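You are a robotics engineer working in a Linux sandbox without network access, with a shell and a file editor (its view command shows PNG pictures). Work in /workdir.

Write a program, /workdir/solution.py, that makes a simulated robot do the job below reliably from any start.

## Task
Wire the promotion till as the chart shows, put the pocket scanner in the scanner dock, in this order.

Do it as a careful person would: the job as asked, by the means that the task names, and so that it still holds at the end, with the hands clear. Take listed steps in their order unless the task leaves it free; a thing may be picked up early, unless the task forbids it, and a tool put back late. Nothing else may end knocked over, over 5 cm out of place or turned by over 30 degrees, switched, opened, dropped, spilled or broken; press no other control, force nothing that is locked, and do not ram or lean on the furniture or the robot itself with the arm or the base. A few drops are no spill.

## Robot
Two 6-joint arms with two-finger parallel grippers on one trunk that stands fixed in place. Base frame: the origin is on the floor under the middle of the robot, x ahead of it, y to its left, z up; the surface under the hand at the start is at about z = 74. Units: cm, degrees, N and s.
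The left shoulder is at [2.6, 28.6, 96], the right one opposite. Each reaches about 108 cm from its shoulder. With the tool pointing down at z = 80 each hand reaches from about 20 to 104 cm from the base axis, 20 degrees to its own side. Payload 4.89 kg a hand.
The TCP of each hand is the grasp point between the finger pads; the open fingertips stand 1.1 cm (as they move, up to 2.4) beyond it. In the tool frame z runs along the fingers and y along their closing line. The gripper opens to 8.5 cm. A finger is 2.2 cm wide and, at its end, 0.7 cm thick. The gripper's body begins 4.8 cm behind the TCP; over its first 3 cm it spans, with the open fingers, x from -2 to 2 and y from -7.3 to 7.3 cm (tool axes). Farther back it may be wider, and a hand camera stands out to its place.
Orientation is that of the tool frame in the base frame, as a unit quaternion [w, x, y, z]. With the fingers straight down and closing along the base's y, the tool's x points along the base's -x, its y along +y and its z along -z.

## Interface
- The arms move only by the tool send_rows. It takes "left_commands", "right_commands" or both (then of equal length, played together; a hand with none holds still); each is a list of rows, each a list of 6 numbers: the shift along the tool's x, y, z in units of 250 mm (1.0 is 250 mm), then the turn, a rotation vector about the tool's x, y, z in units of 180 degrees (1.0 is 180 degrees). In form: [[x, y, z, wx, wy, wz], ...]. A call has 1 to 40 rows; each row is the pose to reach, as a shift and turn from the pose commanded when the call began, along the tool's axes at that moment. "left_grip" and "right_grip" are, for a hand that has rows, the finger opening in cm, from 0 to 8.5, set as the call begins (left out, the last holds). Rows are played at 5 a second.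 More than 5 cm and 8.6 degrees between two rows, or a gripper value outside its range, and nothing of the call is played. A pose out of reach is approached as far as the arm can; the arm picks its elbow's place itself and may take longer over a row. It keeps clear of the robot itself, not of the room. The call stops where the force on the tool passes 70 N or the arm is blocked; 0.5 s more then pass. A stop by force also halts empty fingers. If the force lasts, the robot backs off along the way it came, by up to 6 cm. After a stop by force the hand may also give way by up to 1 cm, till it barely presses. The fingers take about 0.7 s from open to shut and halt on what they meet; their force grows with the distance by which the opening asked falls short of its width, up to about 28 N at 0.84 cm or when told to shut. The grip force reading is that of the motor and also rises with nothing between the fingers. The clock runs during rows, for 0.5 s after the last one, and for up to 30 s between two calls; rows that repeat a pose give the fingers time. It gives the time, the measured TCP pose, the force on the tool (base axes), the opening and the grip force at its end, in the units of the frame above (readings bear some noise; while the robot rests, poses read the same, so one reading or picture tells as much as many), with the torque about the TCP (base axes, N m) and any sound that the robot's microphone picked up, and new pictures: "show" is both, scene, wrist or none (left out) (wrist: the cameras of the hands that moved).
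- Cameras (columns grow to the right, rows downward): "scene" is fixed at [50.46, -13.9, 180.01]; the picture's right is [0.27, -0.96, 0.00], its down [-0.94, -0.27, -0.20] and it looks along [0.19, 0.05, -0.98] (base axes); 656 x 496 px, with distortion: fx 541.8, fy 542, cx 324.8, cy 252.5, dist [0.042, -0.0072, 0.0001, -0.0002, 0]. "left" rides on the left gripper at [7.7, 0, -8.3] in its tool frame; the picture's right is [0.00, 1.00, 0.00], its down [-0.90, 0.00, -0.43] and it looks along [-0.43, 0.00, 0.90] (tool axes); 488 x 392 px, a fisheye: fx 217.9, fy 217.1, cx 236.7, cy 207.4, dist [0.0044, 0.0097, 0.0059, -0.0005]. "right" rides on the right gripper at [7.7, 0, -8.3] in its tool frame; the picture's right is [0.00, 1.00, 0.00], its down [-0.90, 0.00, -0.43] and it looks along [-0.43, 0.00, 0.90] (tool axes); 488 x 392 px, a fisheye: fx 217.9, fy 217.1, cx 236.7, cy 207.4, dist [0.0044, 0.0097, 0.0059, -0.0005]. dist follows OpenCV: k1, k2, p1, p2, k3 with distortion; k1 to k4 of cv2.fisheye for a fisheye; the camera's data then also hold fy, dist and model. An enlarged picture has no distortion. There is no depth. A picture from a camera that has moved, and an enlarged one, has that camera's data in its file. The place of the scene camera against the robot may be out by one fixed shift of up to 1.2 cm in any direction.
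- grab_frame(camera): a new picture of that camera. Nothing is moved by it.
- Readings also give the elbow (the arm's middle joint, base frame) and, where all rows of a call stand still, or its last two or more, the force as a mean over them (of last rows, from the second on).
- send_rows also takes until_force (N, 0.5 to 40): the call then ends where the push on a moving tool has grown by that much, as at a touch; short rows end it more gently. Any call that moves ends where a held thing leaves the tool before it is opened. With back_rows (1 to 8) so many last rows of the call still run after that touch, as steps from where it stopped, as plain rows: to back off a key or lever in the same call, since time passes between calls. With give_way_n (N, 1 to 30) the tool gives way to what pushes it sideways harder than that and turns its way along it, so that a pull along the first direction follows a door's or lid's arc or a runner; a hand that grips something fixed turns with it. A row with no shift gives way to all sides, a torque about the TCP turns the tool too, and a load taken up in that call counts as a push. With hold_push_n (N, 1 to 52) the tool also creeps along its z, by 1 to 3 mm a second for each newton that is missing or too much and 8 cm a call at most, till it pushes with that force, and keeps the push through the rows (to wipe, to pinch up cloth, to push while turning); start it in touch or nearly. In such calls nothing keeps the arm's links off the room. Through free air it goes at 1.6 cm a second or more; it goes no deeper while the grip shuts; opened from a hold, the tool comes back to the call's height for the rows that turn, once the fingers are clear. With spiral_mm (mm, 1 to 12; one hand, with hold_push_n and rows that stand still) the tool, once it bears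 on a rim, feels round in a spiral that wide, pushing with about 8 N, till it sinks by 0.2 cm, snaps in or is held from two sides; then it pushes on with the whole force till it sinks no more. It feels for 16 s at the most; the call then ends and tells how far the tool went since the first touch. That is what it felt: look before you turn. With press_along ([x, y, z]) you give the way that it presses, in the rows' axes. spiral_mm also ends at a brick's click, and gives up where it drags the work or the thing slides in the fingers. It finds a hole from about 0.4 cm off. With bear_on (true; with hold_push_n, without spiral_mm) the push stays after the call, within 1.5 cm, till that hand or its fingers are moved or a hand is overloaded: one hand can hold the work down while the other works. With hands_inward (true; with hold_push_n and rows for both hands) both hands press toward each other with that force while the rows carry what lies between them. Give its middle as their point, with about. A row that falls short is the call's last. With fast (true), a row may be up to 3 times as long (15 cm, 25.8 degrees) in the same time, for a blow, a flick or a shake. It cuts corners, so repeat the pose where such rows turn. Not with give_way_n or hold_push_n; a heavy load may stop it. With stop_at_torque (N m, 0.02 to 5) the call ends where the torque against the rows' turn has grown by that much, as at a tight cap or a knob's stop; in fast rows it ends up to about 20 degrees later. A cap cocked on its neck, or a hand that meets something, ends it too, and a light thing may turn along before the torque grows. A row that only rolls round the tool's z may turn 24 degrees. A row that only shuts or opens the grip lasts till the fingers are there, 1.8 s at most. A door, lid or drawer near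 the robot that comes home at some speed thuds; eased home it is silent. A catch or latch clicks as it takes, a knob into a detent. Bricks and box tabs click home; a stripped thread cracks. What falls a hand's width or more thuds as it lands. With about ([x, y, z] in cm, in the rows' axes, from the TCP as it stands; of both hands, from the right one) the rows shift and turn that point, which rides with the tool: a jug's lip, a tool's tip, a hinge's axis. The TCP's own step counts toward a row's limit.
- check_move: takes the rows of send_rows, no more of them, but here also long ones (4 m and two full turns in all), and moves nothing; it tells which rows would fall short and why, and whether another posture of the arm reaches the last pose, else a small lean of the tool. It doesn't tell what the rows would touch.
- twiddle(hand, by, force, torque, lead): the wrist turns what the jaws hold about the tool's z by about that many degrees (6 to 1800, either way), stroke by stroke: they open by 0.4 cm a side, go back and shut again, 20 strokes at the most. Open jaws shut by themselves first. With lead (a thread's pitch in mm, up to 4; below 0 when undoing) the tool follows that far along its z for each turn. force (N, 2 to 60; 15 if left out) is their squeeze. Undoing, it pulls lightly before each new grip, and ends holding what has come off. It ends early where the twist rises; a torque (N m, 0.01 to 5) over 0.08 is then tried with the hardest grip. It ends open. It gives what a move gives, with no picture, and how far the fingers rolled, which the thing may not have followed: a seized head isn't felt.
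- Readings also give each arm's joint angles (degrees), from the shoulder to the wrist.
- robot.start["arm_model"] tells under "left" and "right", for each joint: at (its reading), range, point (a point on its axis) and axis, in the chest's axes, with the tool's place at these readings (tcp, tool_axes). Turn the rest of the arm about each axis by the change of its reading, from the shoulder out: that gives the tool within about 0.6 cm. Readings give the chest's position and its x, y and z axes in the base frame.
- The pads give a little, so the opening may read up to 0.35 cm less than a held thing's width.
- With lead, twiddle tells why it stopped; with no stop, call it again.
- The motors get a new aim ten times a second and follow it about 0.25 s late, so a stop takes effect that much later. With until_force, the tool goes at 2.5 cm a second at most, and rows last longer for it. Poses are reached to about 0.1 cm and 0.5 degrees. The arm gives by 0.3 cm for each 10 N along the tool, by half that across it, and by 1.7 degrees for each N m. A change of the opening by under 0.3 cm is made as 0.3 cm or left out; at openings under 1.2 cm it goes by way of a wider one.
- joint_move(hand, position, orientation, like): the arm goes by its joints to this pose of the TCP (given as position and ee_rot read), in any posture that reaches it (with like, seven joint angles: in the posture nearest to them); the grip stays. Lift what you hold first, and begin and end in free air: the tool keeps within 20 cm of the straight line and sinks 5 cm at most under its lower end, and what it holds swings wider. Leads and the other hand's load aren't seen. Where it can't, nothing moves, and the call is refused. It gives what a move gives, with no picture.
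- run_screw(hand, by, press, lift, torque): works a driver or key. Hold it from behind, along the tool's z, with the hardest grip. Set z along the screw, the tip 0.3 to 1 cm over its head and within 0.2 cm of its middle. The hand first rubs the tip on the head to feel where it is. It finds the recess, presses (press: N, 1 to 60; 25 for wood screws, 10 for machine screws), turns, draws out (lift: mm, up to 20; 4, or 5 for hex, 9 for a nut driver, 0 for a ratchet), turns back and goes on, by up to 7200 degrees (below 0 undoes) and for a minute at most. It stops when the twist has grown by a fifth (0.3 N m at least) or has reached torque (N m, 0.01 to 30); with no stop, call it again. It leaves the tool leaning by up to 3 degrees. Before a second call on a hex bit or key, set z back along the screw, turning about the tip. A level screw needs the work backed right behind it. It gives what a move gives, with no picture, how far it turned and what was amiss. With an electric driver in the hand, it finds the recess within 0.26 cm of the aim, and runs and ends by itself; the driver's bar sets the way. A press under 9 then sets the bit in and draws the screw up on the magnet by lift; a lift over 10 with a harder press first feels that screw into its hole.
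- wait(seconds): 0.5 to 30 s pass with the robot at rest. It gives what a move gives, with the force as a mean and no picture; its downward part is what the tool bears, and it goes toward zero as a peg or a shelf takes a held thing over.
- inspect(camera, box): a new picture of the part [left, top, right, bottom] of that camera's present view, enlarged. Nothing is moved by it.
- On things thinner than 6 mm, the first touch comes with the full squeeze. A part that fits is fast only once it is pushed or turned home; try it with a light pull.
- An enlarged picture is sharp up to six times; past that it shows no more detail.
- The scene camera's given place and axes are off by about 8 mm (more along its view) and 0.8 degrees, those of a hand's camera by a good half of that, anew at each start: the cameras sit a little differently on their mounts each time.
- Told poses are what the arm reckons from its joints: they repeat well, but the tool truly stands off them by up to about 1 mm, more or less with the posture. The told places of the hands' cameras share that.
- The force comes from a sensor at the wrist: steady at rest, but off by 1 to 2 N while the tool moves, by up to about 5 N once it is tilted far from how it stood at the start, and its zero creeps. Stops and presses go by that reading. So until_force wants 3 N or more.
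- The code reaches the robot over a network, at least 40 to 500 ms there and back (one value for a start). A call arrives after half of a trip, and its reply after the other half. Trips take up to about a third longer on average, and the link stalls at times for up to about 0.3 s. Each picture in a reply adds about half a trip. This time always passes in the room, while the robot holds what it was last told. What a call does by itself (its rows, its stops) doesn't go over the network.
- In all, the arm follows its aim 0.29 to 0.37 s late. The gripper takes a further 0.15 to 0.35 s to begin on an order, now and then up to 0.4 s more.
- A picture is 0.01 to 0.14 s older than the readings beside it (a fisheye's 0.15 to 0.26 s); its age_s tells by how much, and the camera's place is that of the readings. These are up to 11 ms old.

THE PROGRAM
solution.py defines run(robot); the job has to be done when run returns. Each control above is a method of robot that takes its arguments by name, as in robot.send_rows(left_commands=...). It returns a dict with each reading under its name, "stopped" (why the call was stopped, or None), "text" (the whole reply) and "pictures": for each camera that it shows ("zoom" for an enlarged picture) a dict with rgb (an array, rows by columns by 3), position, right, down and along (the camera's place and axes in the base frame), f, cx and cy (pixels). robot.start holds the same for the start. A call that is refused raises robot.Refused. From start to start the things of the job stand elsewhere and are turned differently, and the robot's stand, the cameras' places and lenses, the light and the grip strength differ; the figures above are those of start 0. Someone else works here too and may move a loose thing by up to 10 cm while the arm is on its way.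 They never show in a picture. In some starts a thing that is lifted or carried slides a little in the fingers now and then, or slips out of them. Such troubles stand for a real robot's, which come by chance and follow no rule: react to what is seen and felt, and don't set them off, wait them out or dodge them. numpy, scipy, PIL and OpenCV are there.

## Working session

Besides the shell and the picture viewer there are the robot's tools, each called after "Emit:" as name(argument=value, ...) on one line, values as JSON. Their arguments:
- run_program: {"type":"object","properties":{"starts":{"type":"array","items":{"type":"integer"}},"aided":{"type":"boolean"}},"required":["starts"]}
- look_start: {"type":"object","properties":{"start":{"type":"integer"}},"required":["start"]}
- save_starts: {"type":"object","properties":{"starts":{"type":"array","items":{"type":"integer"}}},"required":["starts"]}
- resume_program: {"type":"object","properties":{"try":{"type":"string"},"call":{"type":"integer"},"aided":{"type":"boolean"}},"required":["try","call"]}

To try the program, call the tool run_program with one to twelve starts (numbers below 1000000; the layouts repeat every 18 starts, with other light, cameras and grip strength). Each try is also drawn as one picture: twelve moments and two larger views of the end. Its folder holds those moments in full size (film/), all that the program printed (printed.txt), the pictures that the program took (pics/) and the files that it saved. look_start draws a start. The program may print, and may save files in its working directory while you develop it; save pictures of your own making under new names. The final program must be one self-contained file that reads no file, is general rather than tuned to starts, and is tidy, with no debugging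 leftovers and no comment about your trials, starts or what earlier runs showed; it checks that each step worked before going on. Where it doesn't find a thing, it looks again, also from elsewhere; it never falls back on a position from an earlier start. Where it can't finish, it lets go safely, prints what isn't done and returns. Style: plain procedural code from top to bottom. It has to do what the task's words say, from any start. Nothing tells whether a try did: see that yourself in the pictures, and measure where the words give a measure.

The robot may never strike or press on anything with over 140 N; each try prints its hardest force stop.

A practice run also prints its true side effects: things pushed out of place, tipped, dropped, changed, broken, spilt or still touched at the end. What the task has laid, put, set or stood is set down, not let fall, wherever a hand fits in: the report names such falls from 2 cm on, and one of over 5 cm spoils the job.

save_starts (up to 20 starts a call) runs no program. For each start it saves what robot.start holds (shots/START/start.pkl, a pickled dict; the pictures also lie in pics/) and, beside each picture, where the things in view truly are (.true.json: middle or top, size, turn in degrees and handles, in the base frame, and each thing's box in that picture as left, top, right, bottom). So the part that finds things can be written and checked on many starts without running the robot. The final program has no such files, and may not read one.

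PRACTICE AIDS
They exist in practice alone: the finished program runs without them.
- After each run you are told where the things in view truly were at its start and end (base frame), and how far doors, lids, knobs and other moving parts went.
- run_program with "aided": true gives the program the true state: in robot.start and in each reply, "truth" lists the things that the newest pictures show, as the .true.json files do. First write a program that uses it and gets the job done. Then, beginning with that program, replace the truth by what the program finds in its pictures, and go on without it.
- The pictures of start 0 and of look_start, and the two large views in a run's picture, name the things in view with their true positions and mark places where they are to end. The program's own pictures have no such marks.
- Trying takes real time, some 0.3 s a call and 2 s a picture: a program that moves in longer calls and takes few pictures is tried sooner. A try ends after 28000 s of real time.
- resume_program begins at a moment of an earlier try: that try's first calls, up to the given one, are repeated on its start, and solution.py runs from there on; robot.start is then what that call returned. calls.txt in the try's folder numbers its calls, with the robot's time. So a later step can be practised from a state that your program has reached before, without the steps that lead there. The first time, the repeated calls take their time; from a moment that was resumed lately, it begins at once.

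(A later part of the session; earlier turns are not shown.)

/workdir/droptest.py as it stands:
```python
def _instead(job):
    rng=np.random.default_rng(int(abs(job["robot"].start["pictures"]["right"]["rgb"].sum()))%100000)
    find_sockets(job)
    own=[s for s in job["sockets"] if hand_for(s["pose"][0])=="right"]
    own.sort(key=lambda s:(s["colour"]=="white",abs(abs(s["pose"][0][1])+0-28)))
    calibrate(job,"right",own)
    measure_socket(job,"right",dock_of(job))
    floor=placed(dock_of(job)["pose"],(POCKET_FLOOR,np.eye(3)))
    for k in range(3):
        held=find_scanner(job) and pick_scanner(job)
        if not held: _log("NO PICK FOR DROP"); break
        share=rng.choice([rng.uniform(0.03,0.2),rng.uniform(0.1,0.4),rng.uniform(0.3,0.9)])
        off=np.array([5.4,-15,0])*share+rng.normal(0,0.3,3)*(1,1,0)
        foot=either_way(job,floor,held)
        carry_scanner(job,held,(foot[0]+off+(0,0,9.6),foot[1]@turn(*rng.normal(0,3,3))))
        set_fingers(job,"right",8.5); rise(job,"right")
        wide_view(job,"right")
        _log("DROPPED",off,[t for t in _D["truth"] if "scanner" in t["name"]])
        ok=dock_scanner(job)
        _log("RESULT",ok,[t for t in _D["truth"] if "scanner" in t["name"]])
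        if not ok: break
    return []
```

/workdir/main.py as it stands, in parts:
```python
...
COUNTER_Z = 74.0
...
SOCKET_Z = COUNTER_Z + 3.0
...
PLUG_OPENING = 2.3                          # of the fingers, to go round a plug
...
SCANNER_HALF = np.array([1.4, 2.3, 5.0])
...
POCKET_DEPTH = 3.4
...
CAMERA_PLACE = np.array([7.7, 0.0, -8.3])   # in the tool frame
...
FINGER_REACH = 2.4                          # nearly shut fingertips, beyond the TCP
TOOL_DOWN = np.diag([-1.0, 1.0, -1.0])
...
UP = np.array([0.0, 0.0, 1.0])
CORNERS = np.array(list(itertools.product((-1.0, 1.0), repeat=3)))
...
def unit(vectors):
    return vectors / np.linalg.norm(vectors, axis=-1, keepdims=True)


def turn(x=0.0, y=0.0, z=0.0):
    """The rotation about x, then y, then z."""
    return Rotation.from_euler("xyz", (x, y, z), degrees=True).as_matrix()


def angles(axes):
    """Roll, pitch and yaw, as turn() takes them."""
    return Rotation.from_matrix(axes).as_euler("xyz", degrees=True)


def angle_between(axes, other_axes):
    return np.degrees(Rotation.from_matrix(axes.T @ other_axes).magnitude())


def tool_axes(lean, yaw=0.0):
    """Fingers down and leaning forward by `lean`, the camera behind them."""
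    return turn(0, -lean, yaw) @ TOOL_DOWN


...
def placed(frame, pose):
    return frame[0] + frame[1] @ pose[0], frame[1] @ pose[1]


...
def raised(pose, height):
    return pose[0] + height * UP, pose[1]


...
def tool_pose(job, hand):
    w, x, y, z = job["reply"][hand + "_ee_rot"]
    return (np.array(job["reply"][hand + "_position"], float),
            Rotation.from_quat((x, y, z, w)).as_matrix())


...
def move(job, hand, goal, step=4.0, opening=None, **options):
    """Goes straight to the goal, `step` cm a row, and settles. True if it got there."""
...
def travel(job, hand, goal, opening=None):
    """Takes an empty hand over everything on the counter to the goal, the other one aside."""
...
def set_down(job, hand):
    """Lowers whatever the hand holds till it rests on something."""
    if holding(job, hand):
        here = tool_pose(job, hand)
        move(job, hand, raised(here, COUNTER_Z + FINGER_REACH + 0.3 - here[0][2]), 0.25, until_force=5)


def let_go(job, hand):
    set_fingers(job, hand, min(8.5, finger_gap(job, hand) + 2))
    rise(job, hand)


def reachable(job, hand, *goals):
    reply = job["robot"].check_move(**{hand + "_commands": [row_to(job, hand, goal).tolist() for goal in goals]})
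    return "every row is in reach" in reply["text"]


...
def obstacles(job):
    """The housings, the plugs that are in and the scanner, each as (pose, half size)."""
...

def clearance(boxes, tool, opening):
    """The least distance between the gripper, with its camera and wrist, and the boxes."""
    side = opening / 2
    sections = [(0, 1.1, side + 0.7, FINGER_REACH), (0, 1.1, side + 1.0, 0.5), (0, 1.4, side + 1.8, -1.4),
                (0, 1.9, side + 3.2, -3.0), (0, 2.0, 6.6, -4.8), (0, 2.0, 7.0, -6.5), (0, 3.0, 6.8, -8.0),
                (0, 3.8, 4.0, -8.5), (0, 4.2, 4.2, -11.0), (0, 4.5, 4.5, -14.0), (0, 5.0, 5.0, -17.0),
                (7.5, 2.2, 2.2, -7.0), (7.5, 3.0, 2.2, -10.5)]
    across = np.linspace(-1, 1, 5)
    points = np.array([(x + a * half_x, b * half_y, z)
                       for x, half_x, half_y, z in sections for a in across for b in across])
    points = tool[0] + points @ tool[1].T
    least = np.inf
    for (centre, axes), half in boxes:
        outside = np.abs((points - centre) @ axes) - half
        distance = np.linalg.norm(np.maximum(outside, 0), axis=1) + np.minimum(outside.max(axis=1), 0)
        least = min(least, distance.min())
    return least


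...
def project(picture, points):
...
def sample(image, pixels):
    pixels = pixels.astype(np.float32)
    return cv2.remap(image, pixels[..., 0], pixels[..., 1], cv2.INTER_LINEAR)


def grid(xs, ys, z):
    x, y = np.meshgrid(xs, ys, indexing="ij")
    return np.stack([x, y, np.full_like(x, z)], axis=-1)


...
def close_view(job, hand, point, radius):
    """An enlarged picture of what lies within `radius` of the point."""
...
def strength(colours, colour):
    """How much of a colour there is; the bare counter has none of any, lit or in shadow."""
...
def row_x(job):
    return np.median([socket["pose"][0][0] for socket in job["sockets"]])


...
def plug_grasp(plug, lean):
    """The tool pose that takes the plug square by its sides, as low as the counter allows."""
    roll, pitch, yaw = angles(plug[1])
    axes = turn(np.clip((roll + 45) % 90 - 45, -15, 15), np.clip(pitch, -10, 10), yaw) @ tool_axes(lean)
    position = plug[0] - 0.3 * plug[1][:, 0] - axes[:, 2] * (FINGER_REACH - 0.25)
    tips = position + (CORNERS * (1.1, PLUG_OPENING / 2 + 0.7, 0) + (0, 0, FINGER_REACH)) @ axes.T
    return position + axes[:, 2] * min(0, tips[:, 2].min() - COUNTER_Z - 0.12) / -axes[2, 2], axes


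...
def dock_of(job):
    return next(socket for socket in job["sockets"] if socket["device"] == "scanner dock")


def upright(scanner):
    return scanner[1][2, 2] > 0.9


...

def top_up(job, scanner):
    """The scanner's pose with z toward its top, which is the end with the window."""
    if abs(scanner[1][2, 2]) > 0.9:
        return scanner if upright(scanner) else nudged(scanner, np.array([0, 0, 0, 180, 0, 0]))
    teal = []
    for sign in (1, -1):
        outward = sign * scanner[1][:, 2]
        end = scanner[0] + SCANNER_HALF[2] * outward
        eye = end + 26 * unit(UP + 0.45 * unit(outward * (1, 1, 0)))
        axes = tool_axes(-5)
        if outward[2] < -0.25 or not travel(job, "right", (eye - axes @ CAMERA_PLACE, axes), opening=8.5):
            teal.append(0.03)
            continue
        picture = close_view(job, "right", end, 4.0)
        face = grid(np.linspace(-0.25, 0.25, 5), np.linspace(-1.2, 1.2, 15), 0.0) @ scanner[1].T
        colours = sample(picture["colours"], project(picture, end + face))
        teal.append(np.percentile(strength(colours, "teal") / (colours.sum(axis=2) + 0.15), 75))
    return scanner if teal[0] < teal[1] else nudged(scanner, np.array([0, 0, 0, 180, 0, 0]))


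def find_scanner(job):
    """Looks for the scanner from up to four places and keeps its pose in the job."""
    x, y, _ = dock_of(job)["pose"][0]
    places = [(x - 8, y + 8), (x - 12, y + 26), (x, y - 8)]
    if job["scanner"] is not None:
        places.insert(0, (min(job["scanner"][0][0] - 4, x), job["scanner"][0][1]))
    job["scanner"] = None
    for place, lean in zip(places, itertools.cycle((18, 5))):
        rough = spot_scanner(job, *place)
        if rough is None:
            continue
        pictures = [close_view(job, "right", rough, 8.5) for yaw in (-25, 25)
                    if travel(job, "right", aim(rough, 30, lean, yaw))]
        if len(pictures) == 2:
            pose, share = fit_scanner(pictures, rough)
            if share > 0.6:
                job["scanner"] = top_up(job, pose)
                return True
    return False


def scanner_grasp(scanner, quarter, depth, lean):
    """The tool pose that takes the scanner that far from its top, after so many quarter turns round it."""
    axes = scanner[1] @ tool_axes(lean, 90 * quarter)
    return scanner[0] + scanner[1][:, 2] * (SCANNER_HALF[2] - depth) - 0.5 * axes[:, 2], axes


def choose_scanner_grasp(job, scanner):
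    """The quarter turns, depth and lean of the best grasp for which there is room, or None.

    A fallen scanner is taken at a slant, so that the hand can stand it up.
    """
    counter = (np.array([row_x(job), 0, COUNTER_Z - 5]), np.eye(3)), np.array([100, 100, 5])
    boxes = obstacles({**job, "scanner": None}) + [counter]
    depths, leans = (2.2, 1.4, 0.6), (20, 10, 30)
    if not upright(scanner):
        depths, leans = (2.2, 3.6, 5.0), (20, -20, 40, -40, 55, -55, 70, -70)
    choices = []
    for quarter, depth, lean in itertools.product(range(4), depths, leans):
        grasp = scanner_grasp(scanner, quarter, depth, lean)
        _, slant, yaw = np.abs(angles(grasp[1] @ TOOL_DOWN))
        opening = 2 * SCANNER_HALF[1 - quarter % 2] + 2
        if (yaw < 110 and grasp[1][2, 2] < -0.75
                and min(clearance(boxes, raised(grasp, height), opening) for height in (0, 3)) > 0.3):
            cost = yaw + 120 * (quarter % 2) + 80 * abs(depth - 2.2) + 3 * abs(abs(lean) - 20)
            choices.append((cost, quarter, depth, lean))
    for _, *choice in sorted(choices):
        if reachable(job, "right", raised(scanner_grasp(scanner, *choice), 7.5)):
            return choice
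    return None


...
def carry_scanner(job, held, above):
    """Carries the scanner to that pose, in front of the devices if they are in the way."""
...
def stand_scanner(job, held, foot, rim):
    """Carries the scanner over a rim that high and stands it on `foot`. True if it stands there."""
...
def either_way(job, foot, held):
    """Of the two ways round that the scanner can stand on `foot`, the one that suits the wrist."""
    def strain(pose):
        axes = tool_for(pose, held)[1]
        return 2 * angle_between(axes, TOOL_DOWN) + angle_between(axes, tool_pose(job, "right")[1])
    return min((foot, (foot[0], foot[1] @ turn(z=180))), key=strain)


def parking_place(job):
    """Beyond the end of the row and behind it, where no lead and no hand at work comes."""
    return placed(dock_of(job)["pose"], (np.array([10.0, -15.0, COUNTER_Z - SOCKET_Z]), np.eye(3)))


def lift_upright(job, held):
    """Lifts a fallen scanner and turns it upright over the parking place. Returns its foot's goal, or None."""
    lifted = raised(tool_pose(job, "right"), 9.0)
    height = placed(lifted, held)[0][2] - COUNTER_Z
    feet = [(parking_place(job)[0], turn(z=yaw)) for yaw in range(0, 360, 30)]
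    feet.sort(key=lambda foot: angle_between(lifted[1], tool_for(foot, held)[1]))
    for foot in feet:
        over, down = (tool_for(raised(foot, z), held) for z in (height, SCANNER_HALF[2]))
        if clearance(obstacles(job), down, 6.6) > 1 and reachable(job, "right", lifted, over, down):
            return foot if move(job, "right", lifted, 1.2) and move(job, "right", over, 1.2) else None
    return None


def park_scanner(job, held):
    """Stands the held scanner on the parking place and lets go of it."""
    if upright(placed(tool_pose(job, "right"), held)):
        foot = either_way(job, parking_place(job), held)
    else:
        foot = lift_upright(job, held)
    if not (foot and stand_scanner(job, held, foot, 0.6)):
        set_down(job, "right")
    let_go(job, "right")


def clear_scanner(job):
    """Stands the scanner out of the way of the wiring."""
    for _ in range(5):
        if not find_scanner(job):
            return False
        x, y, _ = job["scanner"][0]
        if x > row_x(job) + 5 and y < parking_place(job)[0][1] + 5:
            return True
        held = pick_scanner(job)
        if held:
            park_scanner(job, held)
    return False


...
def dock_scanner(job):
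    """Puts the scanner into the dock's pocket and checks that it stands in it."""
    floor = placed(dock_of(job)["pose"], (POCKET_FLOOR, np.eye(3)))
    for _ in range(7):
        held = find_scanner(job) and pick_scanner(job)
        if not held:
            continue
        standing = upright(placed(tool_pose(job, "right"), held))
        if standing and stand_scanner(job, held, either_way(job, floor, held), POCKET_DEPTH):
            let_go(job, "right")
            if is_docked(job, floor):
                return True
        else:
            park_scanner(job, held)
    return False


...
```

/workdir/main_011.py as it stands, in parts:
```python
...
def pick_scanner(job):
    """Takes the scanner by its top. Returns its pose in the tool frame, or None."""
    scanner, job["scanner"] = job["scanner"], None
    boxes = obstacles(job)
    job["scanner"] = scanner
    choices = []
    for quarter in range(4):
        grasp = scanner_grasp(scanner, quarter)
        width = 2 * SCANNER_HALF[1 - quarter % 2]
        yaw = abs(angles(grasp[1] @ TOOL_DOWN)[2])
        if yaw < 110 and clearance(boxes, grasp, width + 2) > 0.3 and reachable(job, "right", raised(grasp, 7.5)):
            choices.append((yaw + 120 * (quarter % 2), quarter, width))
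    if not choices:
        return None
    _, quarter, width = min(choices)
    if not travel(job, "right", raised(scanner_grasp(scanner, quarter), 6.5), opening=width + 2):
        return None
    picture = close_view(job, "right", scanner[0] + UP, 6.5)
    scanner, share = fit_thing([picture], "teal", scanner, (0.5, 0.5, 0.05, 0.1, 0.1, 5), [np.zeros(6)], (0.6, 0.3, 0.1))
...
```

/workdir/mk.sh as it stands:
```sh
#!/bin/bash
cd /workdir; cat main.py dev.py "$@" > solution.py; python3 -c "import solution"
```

Emit:
run_program(starts=[0,1,3,7,14,12,9,16], aided=true)

```text
start 0: the program ran to its end; ended at 188 s after 106 calls; force stops 0; side effects: pos scanner was dropped, not set down; pocket scanner was let fall 10 cm into its place; picture: runs/015_start0/film.png
truly, at the start (base frame, cm): yellow lead middle [64.3, 16.2, 74.5]; yellow plug middle [72.2, 13.5, 74.6], turned -67.0 degrees; yellow plug middle [68.0, 23.5, 74.6], turned -70.0 degrees; blue lead middle [64.2, 22.3, 74.3]; blue plug middle [71.8, 8.9, 74.6], turned -91.0 degrees; blue plug middle [74.5, 34.9, 74.6], turned -93.0 degrees; green lead middle [56.8, 22.0, 70.5]; green plug middle [67.7, 2.3, 74.9], turned -95.0 degrees; green plug middle [66.5, 42.5, 74.9], turned -81.0 degrees; white lead middle [64.8, -16.7, 74.2]; white plug middle [74.7, 0.0, 74.6], turned -90.0 degrees; white plug middle [74.4, -33.3, 74.6], turned -91.0 degrees; red lead middle [66.4, -24.6, 74.4]; red plug middle [67.8, -14.9, 74.6], turned -55.0 degrees; red plug middle [75.9, -28.0, 74.6], turned -66.0 degrees; pocket scanner middle [75.3, -44.3, 79.0], turned 90.0 degrees
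truly, at the end (base frame, cm): yellow lead middle [64.3, 16.2, 74.5]; yellow plug middle [72.2, 13.5, 74.6], turned -67.0 degrees; yellow plug middle [68.0, 23.5, 74.6], turned -70.0 degrees; blue lead middle [64.2, 22.3, 74.3]; blue plug middle [71.8, 8.9, 74.6], turned -91.0 degrees; blue plug middle [74.5, 34.9, 74.6], turned -93.0 degrees; green lead middle [56.8, 22.0, 70.5]; green plug middle [67.7, 2.3, 74.9], turned -95.0 degrees; green plug middle [66.5, 42.5, 74.9], turned -81.0 degrees; white lead middle [64.8, -16.7, 74.2]; white plug middle [74.7, 0.0, 74.6], turned -90.0 degrees; white plug middle [74.4, -33.3, 74.6], turned -91.0 degrees; red lead middle [66.4, -24.6, 74.4]; red plug middle [67.8, -14.9, 74.6], turned -55.0 degrees; red plug middle [75.9, -28.0, 74.6], turned -66.0 degrees; pocket scanner middle [99.1, -44.9, 75.4], turned -173.0 degrees

start 1: the program ran to its end; ended at 183 s after 112 calls; force stops 0; side effects: none; picture: runs/015_start1/film.png
truly, at the start (base frame, cm): yellow lead middle [74.0, 34.3, 74.3]; yellow plug middle [79.8, 28.4, 74.6], turned -93.0 degrees; yellow plug middle [80.6, 39.5, 74.6], turned -94.0 degrees; blue lead middle [74.5, 38.3, 74.3]; blue plug middle [79.2, 23.8, 74.6], turned -104.0 degrees; blue plug middle [87.1, 47.8, 74.6], turned -109.0 degrees; green lead middle [70.7, 36.7, 74.3]; green plug middle [85.7, 18.5, 74.6], turned -81.0 degrees; green plug middle [78.4, 58.9, 74.6], turned -80.0 degrees; white lead middle [75.9, -3.7, 74.3]; white plug middle [85.7, 12.8, 74.6], turned -90.0 degrees; white plug middle [85.6, -20.5, 74.6], turned -90.0 degrees; red lead middle [76.2, 3.5, 74.3]; red plug middle [86.3, 3.8, 74.6], turned -131.0 degrees; red plug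 middle [75.6, -5.2, 74.6], turned -129.0 degrees; pocket scanner middle [80.0, -26.0, 79.0], turned 63.0 degrees
truly, at the end (base frame, cm): yellow lead middle [74.0, 34.3, 74.3]; yellow plug middle [79.8, 28.4, 74.6], turned -93.0 degrees; yellow plug middle [80.6, 39.5, 74.6], turned -94.0 degrees; blue lead middle [74.5, 38.3, 74.3]; blue plug middle [79.2, 23.8, 74.6], turned -104.0 degrees; blue plug middle [87.1, 47.8, 74.6], turned -109.0 degrees; green lead middle [70.7, 36.7, 74.3]; green plug middle [85.7, 18.5, 74.6], turned -81.0 degrees; green plug middle [78.4, 58.9, 74.6], turned -80.0 degrees; white lead middle [75.9, -3.7, 74.3]; white plug middle [85.7, 12.8, 74.6], turned -90.0 degrees; white plug middle [85.6, -20.5, 74.6], turned -90.0 degrees; red lead middle [76.2, 3.5, 74.3]; red plug middle [86.3, 3.8, 74.6], turned -131.0 degrees; red plug middle [75.6, -5.2, 74.6], turned -129.0 degrees; pocket scanner middle [95.5, -16.9, 81.9], turned -22.0 degrees

start 3: the program ran to its end; ended at 215 s after 127 calls; force stops 0; side effects: pos scanner was dropped, not set down; picture: runs/015_start3/film.png
truly, at the start (base frame, cm): yellow lead middle [66.0, 38.7, 74.3]; yellow plug middle [71.8, 32.6, 74.6], turned -95.0 degrees; yellow plug middle [72.6, 43.7, 74.6], turned -96.0 degrees; blue lead middle [65.3, 40.5, 74.3]; blue plug middle [75.9, 28.5, 74.6], turned -84.0 degrees; blue plug middle [72.8, 54.6, 74.6], turned -83.0 degrees; green lead middle [62.8, 44.5, 74.2]; green plug middle [75.3, 24.5, 74.6], turned -87.0 degrees; green plug middle [73.4, 65.5, 74.6], turned -87.0 degrees; white lead middle [64.9, 0.9, 74.2]; white plug middle [72.8, 18.6, 74.6], turned -83.0 degrees; white plug middle [76.8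, -14.5, 74.6], turned -83.0 degrees; red lead middle [64.9, 3.1, 74.3]; red plug middle [71.4, 10.0, 74.6], turned -93.0 degrees; red plug middle [71.1, -4.2, 74.6], turned -91.0 degrees; pocket scanner middle [78.1, -24.7, 79.0], turned -95.0 degrees
truly, at the end (base frame, cm): yellow lead middle [66.0, 38.7, 74.3]; yellow plug middle [71.8, 32.6, 74.6], turned -95.0 degrees; yellow plug middle [72.6, 43.7, 74.6], turned -96.0 degrees; blue lead middle [65.3, 40.5, 74.3]; blue plug middle [75.9, 28.5, 74.6], turned -84.0 degrees; blue plug middle [72.8, 54.6, 74.6], turned -83.0 degrees; green lead middle [62.8, 44.5, 74.2]; green plug middle [75.3, 24.5, 74.6], turned -87.0 degrees; green plug middle [73.4, 65.5, 74.6], turned -87.0 degrees; white lead middle [64.9, 0.9, 74.2]; white plug middle [72.8, 18.6, 74.6], turned -83.0 degrees; white plug middle [76.7, -14.5, 74.6], turned -84.0 degrees; red lead middle [64.9, 3.1, 74.3]; red plug middle [71.4, 10.0, 74.6], turned -93.0 degrees; red plug middle [71.1, -4.2, 74.6], turned -91.0 degrees; pocket scanner middle [67.2, -12.5, 75.7], turned 125.0 degrees

start 7: the program ran to its end; ended at 210 s after 127 calls; force stops 0; side effects: none; picture: runs/015_start7/film.png
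truly, at the start (base frame, cm): yellow lead middle [67.7, 24.8, 74.3]; yellow plug middle [74.9, 20.6, 74.6], turned -78.0 degrees; yellow plug middle [72.6, 31.5, 74.6], turned -78.0 degrees; blue lead middle [64.8, 23.0, 74.3]; blue plug middle [77.0, 12.7, 74.6], turned -75.0 degrees; blue plug middle [70.0, 38.1, 74.6], turned -75.0 degrees; green lead middle [58.5, 31.9, 73.8]; green plug middle [65.7, 9.6, 74.6], turned -101.0 degrees; green plug middle [73.6, 49.8, 74.6], turned -101.0 degrees; white lead middle [66.9, -11.1, 74.2]; white plug middle [76.5, 5.6, 74.6], turned -90.0 degrees; white plug middle [76.8, -27.7, 74.6], turned -90.0 degrees; red lead middle [64.4, -16.2, 74.6]; red plug middle [68.6, -7.7, 74.7], turned -75.0 degrees; red plug middle [72.4, -21.3, 74.6], turned -75.0 degrees; pocket scanner middle [86.7, -39.7, 79.0], turned 173.0 degrees
truly, at the end (base frame, cm): yellow lead middle [67.7, 24.8, 74.3]; yellow plug middle [74.9, 20.6, 74.6], turned -78.0 degrees; yellow plug middle [72.6, 31.5, 74.6], turned -78.0 degrees; blue lead middle [64.8, 23.0, 74.3]; blue plug middle [77.0, 12.7, 74.6], turned -75.0 degrees; blue plug middle [70.0, 38.1, 74.6], turned -75.0 degrees; green lead middle [58.5, 31.9, 73.8]; green plug middle [65.7, 9.6, 74.6], turned -101.0 degrees; green plug middle [73.6, 49.8, 74.6], turned -101.0 degrees; white lead middle [66.9, -11.1, 74.2]; white plug middle [76.5, 5.6, 74.6], turned -90.0 degrees; white plug middle [76.8, -27.7, 74.6], turned -90.0 degrees; red lead middle [64.4, -16.2, 74.6]; red plug middle [68.6, -7.7, 74.7], turned -75.0 degrees; red plug middle [72.4, -21.3, 74.6], turned -75.0 degrees; pocket scanner middle [90.2, -40.6, 76.3], turned -18.0 degrees

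start 14: the program ran to its end; ended at 216 s after 106 calls; force stops 0; side effects: pos scanner was dropped, not set down; pocket scanner was let fall 9 cm into its place; picture: runs/015_start14/film.png
truly, at the start (base frame, cm): yellow lead middle [71.8, 19.7, 74.3]; yellow plug middle [76.6, 12.9, 74.6], turned -103.0 degrees; yellow plug middle [79.1, 23.7, 74.6], turned -103.0 degrees; blue lead middle [67.9, 23.7, 74.3]; blue plug middle [70.5, 7.9, 74.6], turned -115.0 degrees; blue plug middle [81.6, 31.8, 74.6], turned -115.0 degrees; green lead middle [63.7, 24.0, 73.8]; green plug middle [73.2, 2.5, 74.6], turned -95.0 degrees; green plug middle [77.0, 43.3, 74.6], turned -95.0 degrees; white lead middle [69.1, -18.2, 74.3]; white plug middle [80.5, -1.9, 74.6], turned -91.0 degrees; white plug middle [77.6, -35.0, 74.6], turned -94.0 degrees; red lead middle [69.9, -18.1, 74.4]; red plug middle [73.2, -9.7, 74.7], turned -71.0 degrees; red plug middle [78.6, -21.7, 74.6], turned -65.0 degrees; pocket scanner middle [89.6, -46.0, 79.0], turned 103.0 degrees
truly, at the end (base frame, cm): yellow lead middle [71.8, 19.7, 74.3]; yellow plug middle [76.6, 12.9, 74.6], turned -103.0 degrees; yellow plug middle [79.1, 23.7, 74.6], turned -103.0 degrees; blue lead middle [67.9, 23.7, 74.3]; blue plug middle [70.5, 7.9, 74.6], turned -115.0 degrees; blue plug middle [81.6, 31.8, 74.6], turned -115.0 degrees; green lead middle [63.7, 24.0, 73.8]; green plug middle [73.2, 2.5, 74.6], turned -95.0 degrees; green plug middle [77.0, 43.3, 74.6], turned -95.0 degrees; white lead middle [69.1, -18.2, 74.3]; white plug middle [80.5, -1.9, 74.6], turned -91.0 degrees; white plug middle [77.6, -35.0, 74.6], turned -94.0 degrees; red lead middle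 [69.9, -18.1, 74.4]; red plug middle [73.2, -9.7, 74.7], turned -71.0 degrees; red plug middle [78.6, -21.7, 74.6], turned -65.0 degrees; pocket scanner middle [96.0, -46.1, 75.4], turned 165.0 degrees

start 12: the program ran to its end; ended at 227 s after 106 calls; force stops 0; side effects: pos scanner was dropped, not set down; picture: runs/015_start12/film.png
truly, at the start (base frame, cm): yellow lead middle [66.3, 28.4, 74.3]; yellow plug middle [73.9, 24.9, 74.6], turned -73.0 degrees; yellow plug middle [70.7, 35.5, 74.6], turned -73.0 degrees; blue lead middle [64.9, 30.6, 74.3]; blue plug middle [76.5, 19.7, 74.6], turned -78.0 degrees; blue plug middle [70.9, 45.4, 74.6], turned -78.0 degrees; green lead middle [57.1, 37.0, 72.2]; green plug middle [65.3, 15.1, 74.7], turned -101.0 degrees; green plug middle [71.2, 55.5, 74.6], turned -94.0 degrees; white lead middle [59.9, -8.0, 74.2]; white plug middle [65.9, 10.3, 74.6], turned -78.0 degrees; white plug middle [72.9, -22.3, 74.6], turned -78.0 degrees; red lead middle [65.4, -9.0, 74.3]; red plug middle [67.0, 0.3, 74.6], turned -57.0 degrees; red plug middle [74.6, -11.5, 74.6], turned -57.0 degrees; pocket scanner middle [80.8, -0.6, 79.0], turned 128.0 degrees
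truly, at the end (base frame, cm): yellow lead middle [66.3, 28.4, 74.3]; yellow plug middle [73.9, 24.9, 74.6], turned -73.0 degrees; yellow plug middle [70.7, 35.5, 74.6], turned -73.0 degrees; blue lead middle [64.9, 30.6, 74.3]; blue plug middle [76.5, 19.7, 74.6], turned -78.0 degrees; blue plug middle [70.9, 45.4, 74.6], turned -78.0 degrees; green lead middle [57.1, 37.0, 72.2]; green plug middle [65.3, 15.1, 74.7], turned -101.0 degrees; green plug middle [71.2, 55.5, 74.6], turned -94.0 degrees; white lead middle [59.9, -8.0, 74.2]; white plug middle [65.9, 10.3, 74.6], turned -78.0 degrees; white plug middle [72.9, -22.3, 74.6], turned -78.0 degrees; red lead middle [65.4, -9.0, 74.3]; red plug middle [67.0, 0.3, 74.6], turned -57.0 degrees; red plug middle [74.6, -11.5, 74.6], turned -57.0 degrees; pocket scanner middle [99.3, -20.5, 75.4], turned -115.0 degrees

start 9: the program ran to its end; ended at 307 s after 165 calls; force stops 0; side effects: none; picture: runs/015_start9/film.png
truly, at the start (base frame, cm): yellow lead middle [65.6, 43.3, 74.3]; yellow plug middle [67.3, 35.1, 74.6], turned -127.0 degrees; yellow plug middle [73.9, 44.1, 74.6], turned -127.0 degrees; blue lead middle [63.7, 39.7, 74.3]; blue plug middle [73.1, 26.9, 74.6], turned -88.0 degrees; blue plug middle [72.3, 53.1, 74.6], turned -88.0 degrees; green lead middle [59.5, 40.0, 74.1]; green plug middle [75.5, 22.8, 74.6], turned -76.0 degrees; green plug middle [65.8, 62.6, 74.6], turned -76.0 degrees; white lead middle [62.9, 0.1, 74.2]; white plug middle [68.8, 18.4, 74.6], turned -78.0 degrees; white plug middle [76.0, -14.1, 74.6], turned -78.0 degrees; red lead middle [65.5, 3.1, 74.3]; red plug middle [73.3, 8.6, 74.6], turned -102.0 degrees; red plug middle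 [70.2, -5.1, 74.6], turned -102.0 degrees; pocket scanner middle [83.3, -25.4, 79.0], turned 25.0 degrees
truly, at the end (base frame, cm): yellow lead middle [65.6, 43.3, 74.3]; yellow plug middle [67.3, 35.1, 74.6], turned -127.0 degrees; yellow plug middle [73.9, 44.1, 74.6], turned -127.0 degrees; blue lead middle [63.7, 39.7, 74.3]; blue plug middle [73.1, 26.9, 74.6], turned -88.0 degrees; blue plug middle [72.3, 53.1, 74.6], turned -88.0 degrees; green lead middle [59.5, 40.0, 74.1]; green plug middle [75.5, 22.8, 74.6], turned -76.0 degrees; green plug middle [65.8, 62.6, 74.6], turned -76.0 degrees; white lead middle [62.9, 0.1, 74.2]; white plug middle [68.8, 18.4, 74.6], turned -78.0 degrees; white plug middle [76.0, -14.1, 74.6], turned -78.0 degrees; red lead middle [65.5, 3.1, 74.3]; red plug middle [73.3, 8.6, 74.6], turned -102.0 degrees; red plug middle [70.2, -5.1, 74.6], turned -102.0 degrees; pocket scanner middle [74.9, -24.6, 75.4], turned -96.0 degrees

start 16: the program ran to its end; ended at 221 s after 129 calls; force stops 0; side effects: pos scanner was dropped, not set down; pocket scanner was let fall 9 cm into its place; picture: runs/015_start16/film.png
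truly, at the start (base frame, cm): yellow lead middle [72.5, 21.4, 74.3]; yellow plug middle [80.4, 18.9, 74.6], turned -66.0 degrees; yellow plug middle [75.9, 29.0, 74.6], turned -66.0 degrees; blue lead middle [70.1, 26.7, 74.3]; blue plug middle [77.0, 12.6, 74.6], turned -98.0 degrees; blue plug middle [81.6, 38.0, 74.6], turned -96.0 degrees; green lead middle [69.9, 26.9, 74.3]; green plug middle [81.6, 7.1, 74.6], turned -88.0 degrees; green plug middle [80.1, 48.1, 74.6], turned -86.0 degrees; white lead middle [69.8, -12.9, 74.2]; white plug middle [79.5, 3.8, 74.6], turned -90.0 degrees; white plug middle [79.5, -29.5, 74.6], turned -90.0 degrees; red lead middle [74.5, -11.8, 74.3]; red plug middle [82.3, -6.4, 74.6], turned -103.0 degrees; red plug middle [79.1, -20.1, 74.6], turned -103.0 degrees; pocket scanner middle [70.8, -24.1, 79.0], turned 112.0 degrees
truly, at the end (base frame, cm): yellow lead middle [72.5, 21.4, 74.3]; yellow plug middle [80.4, 18.9, 74.6], turned -66.0 degrees; yellow plug middle [75.9, 29.0, 74.6], turned -66.0 degrees; blue lead middle [70.1, 26.7, 74.3]; blue plug middle [77.0, 12.6, 74.6], turned -98.0 degrees; blue plug middle [81.6, 38.0, 74.6], turned -96.0 degrees; green lead middle [69.9, 26.9, 74.3]; green plug middle [81.6, 7.1, 74.6], turned -88.0 degrees; green plug middle [80.1, 48.1, 74.6], turned -86.0 degrees; white lead middle [69.8, -12.9, 74.2]; white plug middle [79.5, 3.8, 74.6], turned -90.0 degrees; white plug middle [79.5, -29.5, 74.6], turned -90.0 degrees; red lead middle [74.5, -11.8, 74.3]; red plug middle [82.3, -6.4, 74.6], turned -103.0 degrees; red plug middle [79.1, -20.1, 74.6], turned -103.0 degrees; pocket scanner middle [85.9, -41.7, 75.4], turned 81.0 degrees
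```

```bash
cd /workdir && for s in 0 1 3 9; do echo == $s; grep -v -E "^ *$|find_sockets|calibrate|measure_socket|check_move" runs/015_start$s/printed.txt | sed -E "s/'name': 'pocket scanner', //; s/'size'.*'yaw'/yaw/" | cut -c1-200 | sed -n '/DROPPED/,$p' | head -14; tail -5 runs/015_start$s/printed.txt | cut -c1-200| grep -v "^ *$"; done
```

```text
== 0
[48|81] DROPPED [ 3.08 -7.58  0.  ] [{'centre': [99.1, -44.9, 75.4], yaw: -173.0, 'tilt': 90, 'foot_top_z': [74.0, 76.8]}]
[50|84] spot_scanner 72.82 -26.64 -> [ 95.   -42.94  79.  ] 
[54|89]   fit003 fit_scanner teal <[ 96.74 -42.62  79.01] [ -0.4  -0.3 -26.5]> share 0.50 n6 0.5s ERR [-2.36  2.28  3.61] yaw 56.5 tilt 90 z [74.0, 76.8]
[54|89] fit_scanner [ 95.   -42.94  79.  ] -> (<[ 98.89 -45.05  75.44] [-98.2  88.2  -2. ]>, 0.91) 
[55|95]    send right  ['right hand out of reach, approached as far as the arm can: row 5 (row 5: joint 3 at its end (1 is at the shoulder); short by 2.2 cm and 3.0 degrees)'] at [97.09, -36.08, 93.76
[56|96]    send right  ['right hand out of reach, approached as far as the arm can: row 1 (row 1: joint 3 at its end (1 is at the shoulder); short by 3.4 cm and 2.0 degrees)'] at [97.18, -36.59, 93.73
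[56|96] top_up -> <[ 98.89 -45.05  75.44] [81.8 88.2 -2. ]> 
[56|96] find_scanner -> True 
[56|96] choose_scanner_grasp -> None 
[56|96] pick_scanner -> None 
[58|98] spot_scanner 80.82 -45.05 -> [ 95.6  -45.34  79.  ] 
[62|104]   fit004 fit_scanner teal <[ 96.59 -45.63  79.03] [  0.6   0.3 -23.7]> share 0.49 n6 0.5s ERR [-2.51 -0.73  3.63] yaw 59.3 tilt 90 z [74.0, 76.8]
[62|104] fit_scanner [ 95.6  -45.34  79.  ] -> (<[ 98.91 -45.04  75.44] [-95.4  87.5   0.8]>, 0.87) 
[63|109]    send right  ['right hand out of reach, approached as far as the arm can: row 5 (row 5: joint 3 at its end (1 is at the shoulder); short by 2.5 cm and 3.0 degrees)'] at [97.25, -37.11, 93.9
[104|182] dock_scanner -> False 
[104|182] RESULT False [{'name': 'pocket scanner', 'centre': [99.1, -44.9, 75.4], 'size': [4.6, 2.8, 10.0], 'yaw': -173.0, 'tilt': 90, 'foot_top_z': [74.0, 76.8]}]
The till is wired and the scanner is in its dock.
== 1
[48|81] DROPPED [ 0.44 -2.49  0.  ] [{'centre': [95.5, -16.9, 81.9], yaw: -22.0, 'tilt': 90, 'foot_top_z': [79.6, 84.2]}]
[50|84] spot_scanner 82.97 -11.64 -> [ 97.7  -17.74  79.  ] 
[54|89]   fit003 fit_scanner teal <[ 98.31 -18.67  78.8 ] [  0.    0.1 -19.8]> share 0.50 n6 0.5s ERR [ 2.81 -1.77 -3.1 ] yaw -87.8 tilt 90 z [79.6, 84.2]
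[54|89] fit_scanner [ 97.7  -17.74  79.  ] -> (<[ 95.37 -16.97  82.02] [  90.4   -1.7 -170. ]>, 0.83) 
[55|94]    send right  ['right hand out of reach, approached as far as the arm can: row 3 (row 3: joint 3 at its end (1 is at the shoulder); short by 0.5 cm and 1.0 degrees)'] at [93.51, -12.25, 95.87
[56|95]    send right  ['right hand out of reach, approached as far as the arm can: row 1 (row 1: joint 3 at its end (1 is at the shoulder); short by 3.0 cm and 2.0 degrees)'] at [93.77, -13.2, 95.89]
[56|95] top_up -> <[ 95.37 -16.97  82.02] [ -89.6   -1.7 -170. ]> 
[56|95] find_scanner -> True 
[56|95] choose_scanner_grasp -> None 
[56|95] pick_scanner -> None 
[58|97] spot_scanner 90.97 -16.97 -> [ 96.8  -17.14  79.  ] 
[62|102]   fit004 fit_scanner teal <[ 95.68 -17.    79.08] [-0.5 -0.2  9.7]> share 0.54 n6 0.5s ERR [ 0.18 -0.1  -2.82] yaw -58.3 tilt 90 z [79.6, 84.2]
[62|102] fit_scanner [ 96.8  -17.14  79.  ] -> (<[ 95.35 -17.    81.99] [  90.    -1.1 -169.6]>, 0.87) 
[63|108]    send right  ['right hand out of reach, approached as far as the arm can: row 4 (row 4: joint 3 at its end (1 is at the shoulder); short by 4.1 cm and 6.0 degrees)'] at [93.14, -11.69, 95.9
[110|177] dock_scanner -> False 
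[110|177] RESULT False [{'name': 'pocket scanner', 'centre': [95.5, -16.9, 81.9], 'size': [4.6, 2.8, 10.0], 'yaw': -22.0, 'tilt': 90, 'foot_top_z': [79.6, 84.2]}]
The till is wired and the scanner is in its dock.
== 3
[48|76] DROPPED [ 0.5  -2.58  0.  ] [{'centre': [67.2, -12.5, 75.7], yaw: 125.0, 'tilt': 93, 'foot_top_z': [74.0, 77.4]}]
[50|78] spot_scanner 72.91 -6.43 -> [ 66.8  -11.93  79.  ] 
[54|84]   fit003 fit_scanner teal <[ 66.56 -11.99  78.97] [  1.2   0.4 -53.5]> share 0.38 n6 0.4s ERR [-0.64  0.51  3.27] yaw -88.5 tilt 93 z [74.0, 77.4]
[54|84] fit_scanner [ 66.8  -11.93  79.  ] -> (<[ 67.12 -12.36  75.77] [-164.    86.3 -129. ]>, 0.84) 
[55|90]    send right  ['right hand out of reach, approached as far as the arm can: row 9 (row 9: joint 3 at its end (1 is at the shoulder); short by 1.4 cm and 1.0 degrees)'] at [85.65, -3.92, 93.02]
[58|94] top_up -> <[ 67.12 -12.36  75.77] [-164.    86.3 -129. ]> 
[58|94] find_scanner -> True 
[58|94] choose_scanner_grasp -> None 
[58|94] pick_scanner -> None 
[61|98] spot_scanner 63.12 -12.36 -> [ 65.3  -12.83  79.  ] 
[65|103]   fit004 fit_scanner teal <[ 64.83 -14.07  79.03] [-1.4 -0.4 -3.5]> share 0.30 n6 0.6s ERR [-2.37 -1.57  3.33] yaw -38.5 tilt 93 z [74.0, 77.4]
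[65|103] fit_scanner [ 65.3  -12.83  79.  ] -> (<[ 67.12 -12.36  75.75] [-159.8   86.1 -124.8]>, 0.84) 
[66|109]    send right  ['right hand out of reach, approached as far as the arm can: row 9 (row 9: joint 3 at its end (1 is at the shoulder); short by 1.4 cm and 1.0 degrees)'] at [85.63, -4.09, 92.97
[69|113] top_up -> <[ 67.12 -12.36  75.75] [-159.8   86.1 -124.8]> 
[124|208] dock_scanner -> False 
[124|208] RESULT False [{'name': 'pocket scanner', 'centre': [67.2, -12.5, 75.7], 'size': [4.6, 2.8, 10.0], 'yaw': 125.0, 'tilt': 93, 'foot_top_z': [74.0, 77.4]}]
The till is wired and the scanner is in its dock.
== 9
[48|85] DROPPED [ 0.93 -2.45  0.  ] [{'centre': [86.6, -17.4, 84.6], yaw: 86.0, 'tilt': 0, 'foot_top_z': [79.6, 89.6]}]
[50|88] spot_scanner 73.02 -6.45 -> [ 91.2  -19.75  79.  ] 
[54|94]   fit003 fit_scanner teal <[ 90.78 -19.93  79.07] [ -0.4   0.5 -66.5]> share 0.46 n6 0.5s ERR [ 4.18 -2.53 -5.53] yaw -62.5 tilt 0 z [79.6, 89.6]
[54|94] fit_scanner [ 91.2  -19.75  79.  ] -> (<[ 86.68 -17.36  84.57] [ 0.1  0.  -3.8]>, 0.91) 
[54|94] top_up -> <[ 86.68 -17.36  84.57] [ 0.1  0.  -3.8]> 
[54|94] find_scanner -> True 
[55|94] choose_scanner_grasp -> (0, 2.20, 20) 
[57|100]   fit004 pick_scanner teal <[ 86.73 -17.34  84.56] [ 0.1  0.1 -3.6]> share 0.98 n1 0.1s ERR [ 0.13  0.06 -0.04] yaw 0.4 tilt 0 z [79.6, 89.6]
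[58|104]    send right 4 [] at [86.58, -17.34, 87.87] F [-0.1, -0.1, 1.4] gap 6.59 0.1
[59|107] pick_scanner -> <[0.99 0.   3.19] [ 180.   -19.9 -179.7]> 
[61|111] carry_scanner -> True 
[62|111]   fit005 fit_held_scanner teal <[ 85.67 -14.38  86.08] [-0.   0.3 -0.4]> share 0.83 n1 0.0s ERR [ 0.17  0.12 -0.12] yaw -0.4 tilt 0 z [81.2, 91.2]
[62|111]   fit006 fit_held_scanner teal <[ 85.67 -14.38  86.08] [-0.   0.3 -0.4]> share 0.83 n12 0.2s ERR [ 0.17  0.12 -0.12] yaw -0.4 tilt 0 z [81.2, 91.2]
[62|111] fit_held_scanner -> <[0.99 0.   3.19] [ 180.   -19.9 -179.7]> 
[162|299] dock_scanner -> False 
[162|299] RESULT False [{'name': 'pocket scanner', 'centre': [74.9, -24.6, 75.4], 'size': [4.6, 2.8, 10.0], 'yaw': -96.0, 'tilt': 90, 'foot_top_z': [74.0, 76.8]}]
The till is wired and the scanner is in its dock.
```

```bash
cd /workdir && python3 - <<'E'
s=open('main.py').read()
def rep(a,b,n=1):
    global s
    assert s.count(a)==n,(s.count(a),a)
    s=s.replace(a,b)
rep('''    position = plug[0] - 0.3 * plug[1][:, 0] - axes[:, 2] * (FINGER_REACH - 0.25)
    tips = position + (CORNERS * (1.1, PLUG_OPENING / 2 + 0.7, 0) + (0, 0, FINGER_REACH)) @ axes.T
    return position + axes[:, 2] * min(0, tips[:, 2].min() - COUNTER_Z - 0.12) / -axes[2, 2], axes
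''','''    return off_the_counter((plug[0] - 0.3 * plug[1][:, 0] - axes[:, 2] * (FINGER_REACH - 0.25), axes), PLUG_OPENING)
''')
rep('''def clearance(boxes, tool, opening):''','''def off_the_counter(tool, opening):
    """The tool pose, drawn back if need be so that the fingertips stay just above the counter."""
    position, axes = tool
    tips = position + (CORNERS * (1.1, opening / 2 + 0.7, 0) + (0, 0, FINGER_REACH)) @ axes.T
    return position + axes[:, 2] * min(0, tips[:, 2].min() - COUNTER_Z - 0.12) / max(-axes[2, 2], 0.5), axes


def clearance(boxes, tool, opening):''')
a=s.index('def top_up('); b=s.index('def find_scanner(')
s=s[:a]+'''def plainness(job, scanner):
    """Above 0 if the end that the scanner's z points to is seen to be plain, below 0 if it isn't."""
    outward = scanner[1][:, 2]
    end = scanner[0] + SCANNER_HALF[2] * outward
    for back in (0.2, 0.5, 0.8):
        sight = unit(UP + 0.45 * outward - (back, 0, 0))
        axes = tool_axes(30 * back - 5)
        view = end + 24 * sight - axes @ CAMERA_PLACE, axes
        if sight @ outward > 0.2 and reachable(job, "right", raised(view, 3)) and travel(job, "right", view, 8.5):
            picture = close_view(job, "right", end, 4.0)
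            face = grid(np.linspace(-0.25, 0.25, 5), np.linspace(-1.2, 1.2, 15), 0.0) @ scanner[1].T
            colours = sample(picture["colours"], project(picture, end + face))
            return np.percentile(strength(colours, "teal") / (colours.sum(axis=2) + 0.15), 75) - 0.03
    return 0.0


def top_up(job, scanner):
    """The scanner's pose with z toward its top, which is the end with the window."""
    ways = scanner, (scanner[0], scanner[1] @ turn(x=180))
    if any(map(upright, ways)):
        return max(ways, key=upright)
    return min(ways, key=lambda way: plainness(job, way))


'''+s[b:]
rep('''    return scanner[0] + scanner[1][:, 2] * (SCANNER_HALF[2] - depth) - 0.5 * axes[:, 2], axes
''','''    return off_the_counter((scanner[0] + scanner[1][:, 2] * (SCANNER_HALF[2] - depth) - 0.5 * axes[:, 2], axes), 6.6)
''')
rep('''    A fallen scanner is taken at a slant, so that the hand can stand it up.
    """
    counter = (np.array([row_x(job), 0, COUNTER_Z - 5]), np.eye(3)), np.array([100, 100, 5])
    boxes = obstacles({**job, "scanner": None}) + [counter]
''','''    A fallen scanner is best taken at a slant, so that the hand can stand it up.
    """
    boxes = obstacles({**job, "scanner": None})
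''')
rep('''(20, -20, 40, -40, 55, -55, 70, -70)''','''[lean for lean in range(-130, 131, 10) if abs(lean) > 10]''')
rep('''        _, slant, yaw = np.abs(angles(grasp[1] @ TOOL_DOWN))
''','''        yaw = abs(angles(grasp[1] @ TOOL_DOWN)[2])
''')
rep('''        if (yaw < 110 and grasp[1][2, 2] < -0.75
''','''        if (yaw < 110 and grasp[1][2, 2] < -0.75 and abs(grasp[1][2, 1]) < 0.45
''')
a=s.index('def lift_upright('); b=s.index('def clear_scanner(')
s=s[:a]+'''def right_scanner(job, held):
    """Stands a fallen scanner up beside the dock; where the grasp forbids that, lays it there within easy reach."""
    lifted = raised(tool_pose(job, "right"), 13.0)
    spot = dock_of(job)["pose"][0] + (-3.0, -13.0, COUNTER_Z - SOCKET_Z)
    standing = [(spot + SCANNER_HALF[2] * UP, turn(z=yaw)) for yaw in range(0, 360, 30)]
    lying = [(spot + SCANNER_HALF[quarter % 2] * UP, turn(0, 90, heading) @ turn(z=90 * quarter))
             for heading in (100, 140, 180, 220, 260) for quarter in range(4)]
    for goals in (standing, lying):
        for down in sorted((tool_for(goal, held) for goal in goals), key=lambda t: angle_between(t[1], lifted[1])):
            over = raised(down, max(8.0, lifted[0][2] - down[0][2]))
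            if (down[1][2, 2] < -0.45 and clearance(obstacles(job), down, 6.6) > 1
                    and reachable(job, "right", lifted, over, down)):
                return all(move(job, "right", pose, 1.2) for pose in (lifted, over, raised(down, 2.0)))
    return False


def park_scanner(job, held):
    """Puts the held scanner down out of the way and lets go of it."""
    if upright(placed(tool_pose(job, "right"), held)):
        standing = stand_scanner(job, held, either_way(job, parking_place(job), held), 0.6)
    else:
        standing = right_scanner(job, held) and False
    if not standing:
        set_down(job, "right")
    let_go(job, "right")


'''+s[b:]
rep('''    if upright(placed(tool_pose(job, "right"), held)):
        standing = stand_scanner(job, held, either_way(job, parking_place(job), held), 0.6)
    else:
        standing = right_scanner(job, held) and False
    if not standing:
        set_down(job, "right")
    let_go(job, "right")
''','''    if not upright(placed(tool_pose(job, "right"), held)):
        right_scanner(job, held)
        set_down(job, "right")
    elif not stand_scanner(job, held, either_way(job, parking_place(job), held), 0.6):
        set_down(job, "right")
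    let_go(job, "right")
''')
rep('''        standing = upright(placed(tool_pose(job, "right"), held))
        if standing and stand_scanner(job, held, either_way(job, floor, held), POCKET_DEPTH):
''','''        scanner, foot = placed(tool_pose(job, "right"), held), either_way(job, floor, held)
        beside = foot[0] + (0, -8.0, COUNTER_Z + SCANNER_HALF[2] + 1.8 - foot[0][2]), foot[1]
        if upright(scanner) and scanner[0][1] < beside[0][1] - 2:    # as far as it can, it goes low
            carry_scanner(job, held, beside)
        if upright(scanner) and stand_scanner(job, held, foot, POCKET_DEPTH):
''')
rep('''COUNTER_Z + FINGER_REACH + 0.3 - here[0][2]), 0.25''','''COUNTER_Z + 1.5 - here[0][2]), 0.25''')
open('main.py','w').write(s)
d=open('dev.py').read()
d=d.replace("lift_upright","right_scanner plainness")
open('dev.py','w').write(d)
E
./mk.sh droptest.py; cat > sc.sh <<'E'
for f in "$@"; do echo == $f; grep -E "DROPPED|RESULT|NO PICK|choose_sc|right_sc|plainness|is_docked ->|pick_scanner -> None|find_scanner -> False|stand_scanner.*False|STOP.*(left th|blocked)|reach" $f/printed.txt | grep -v check_move | sed -E "s/'name': 'pocket scanner', //; s/'size'.*'yaw'/yaw/; s/, 'foot_top.*//; s/choose_scanner_grasp/grasp/; s/^\[([0-9]+)\|[0-9]+\]/\1/; s/ -> / /" | cut -c1-110 | uniq -f1 | tr '\n' ';' | sed 's/[0-9]* DROPPED/\nDROPPED/g' | cut -c1-700; echo; done
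E
chmod +x sc.sh
```

```text
(no output)
```

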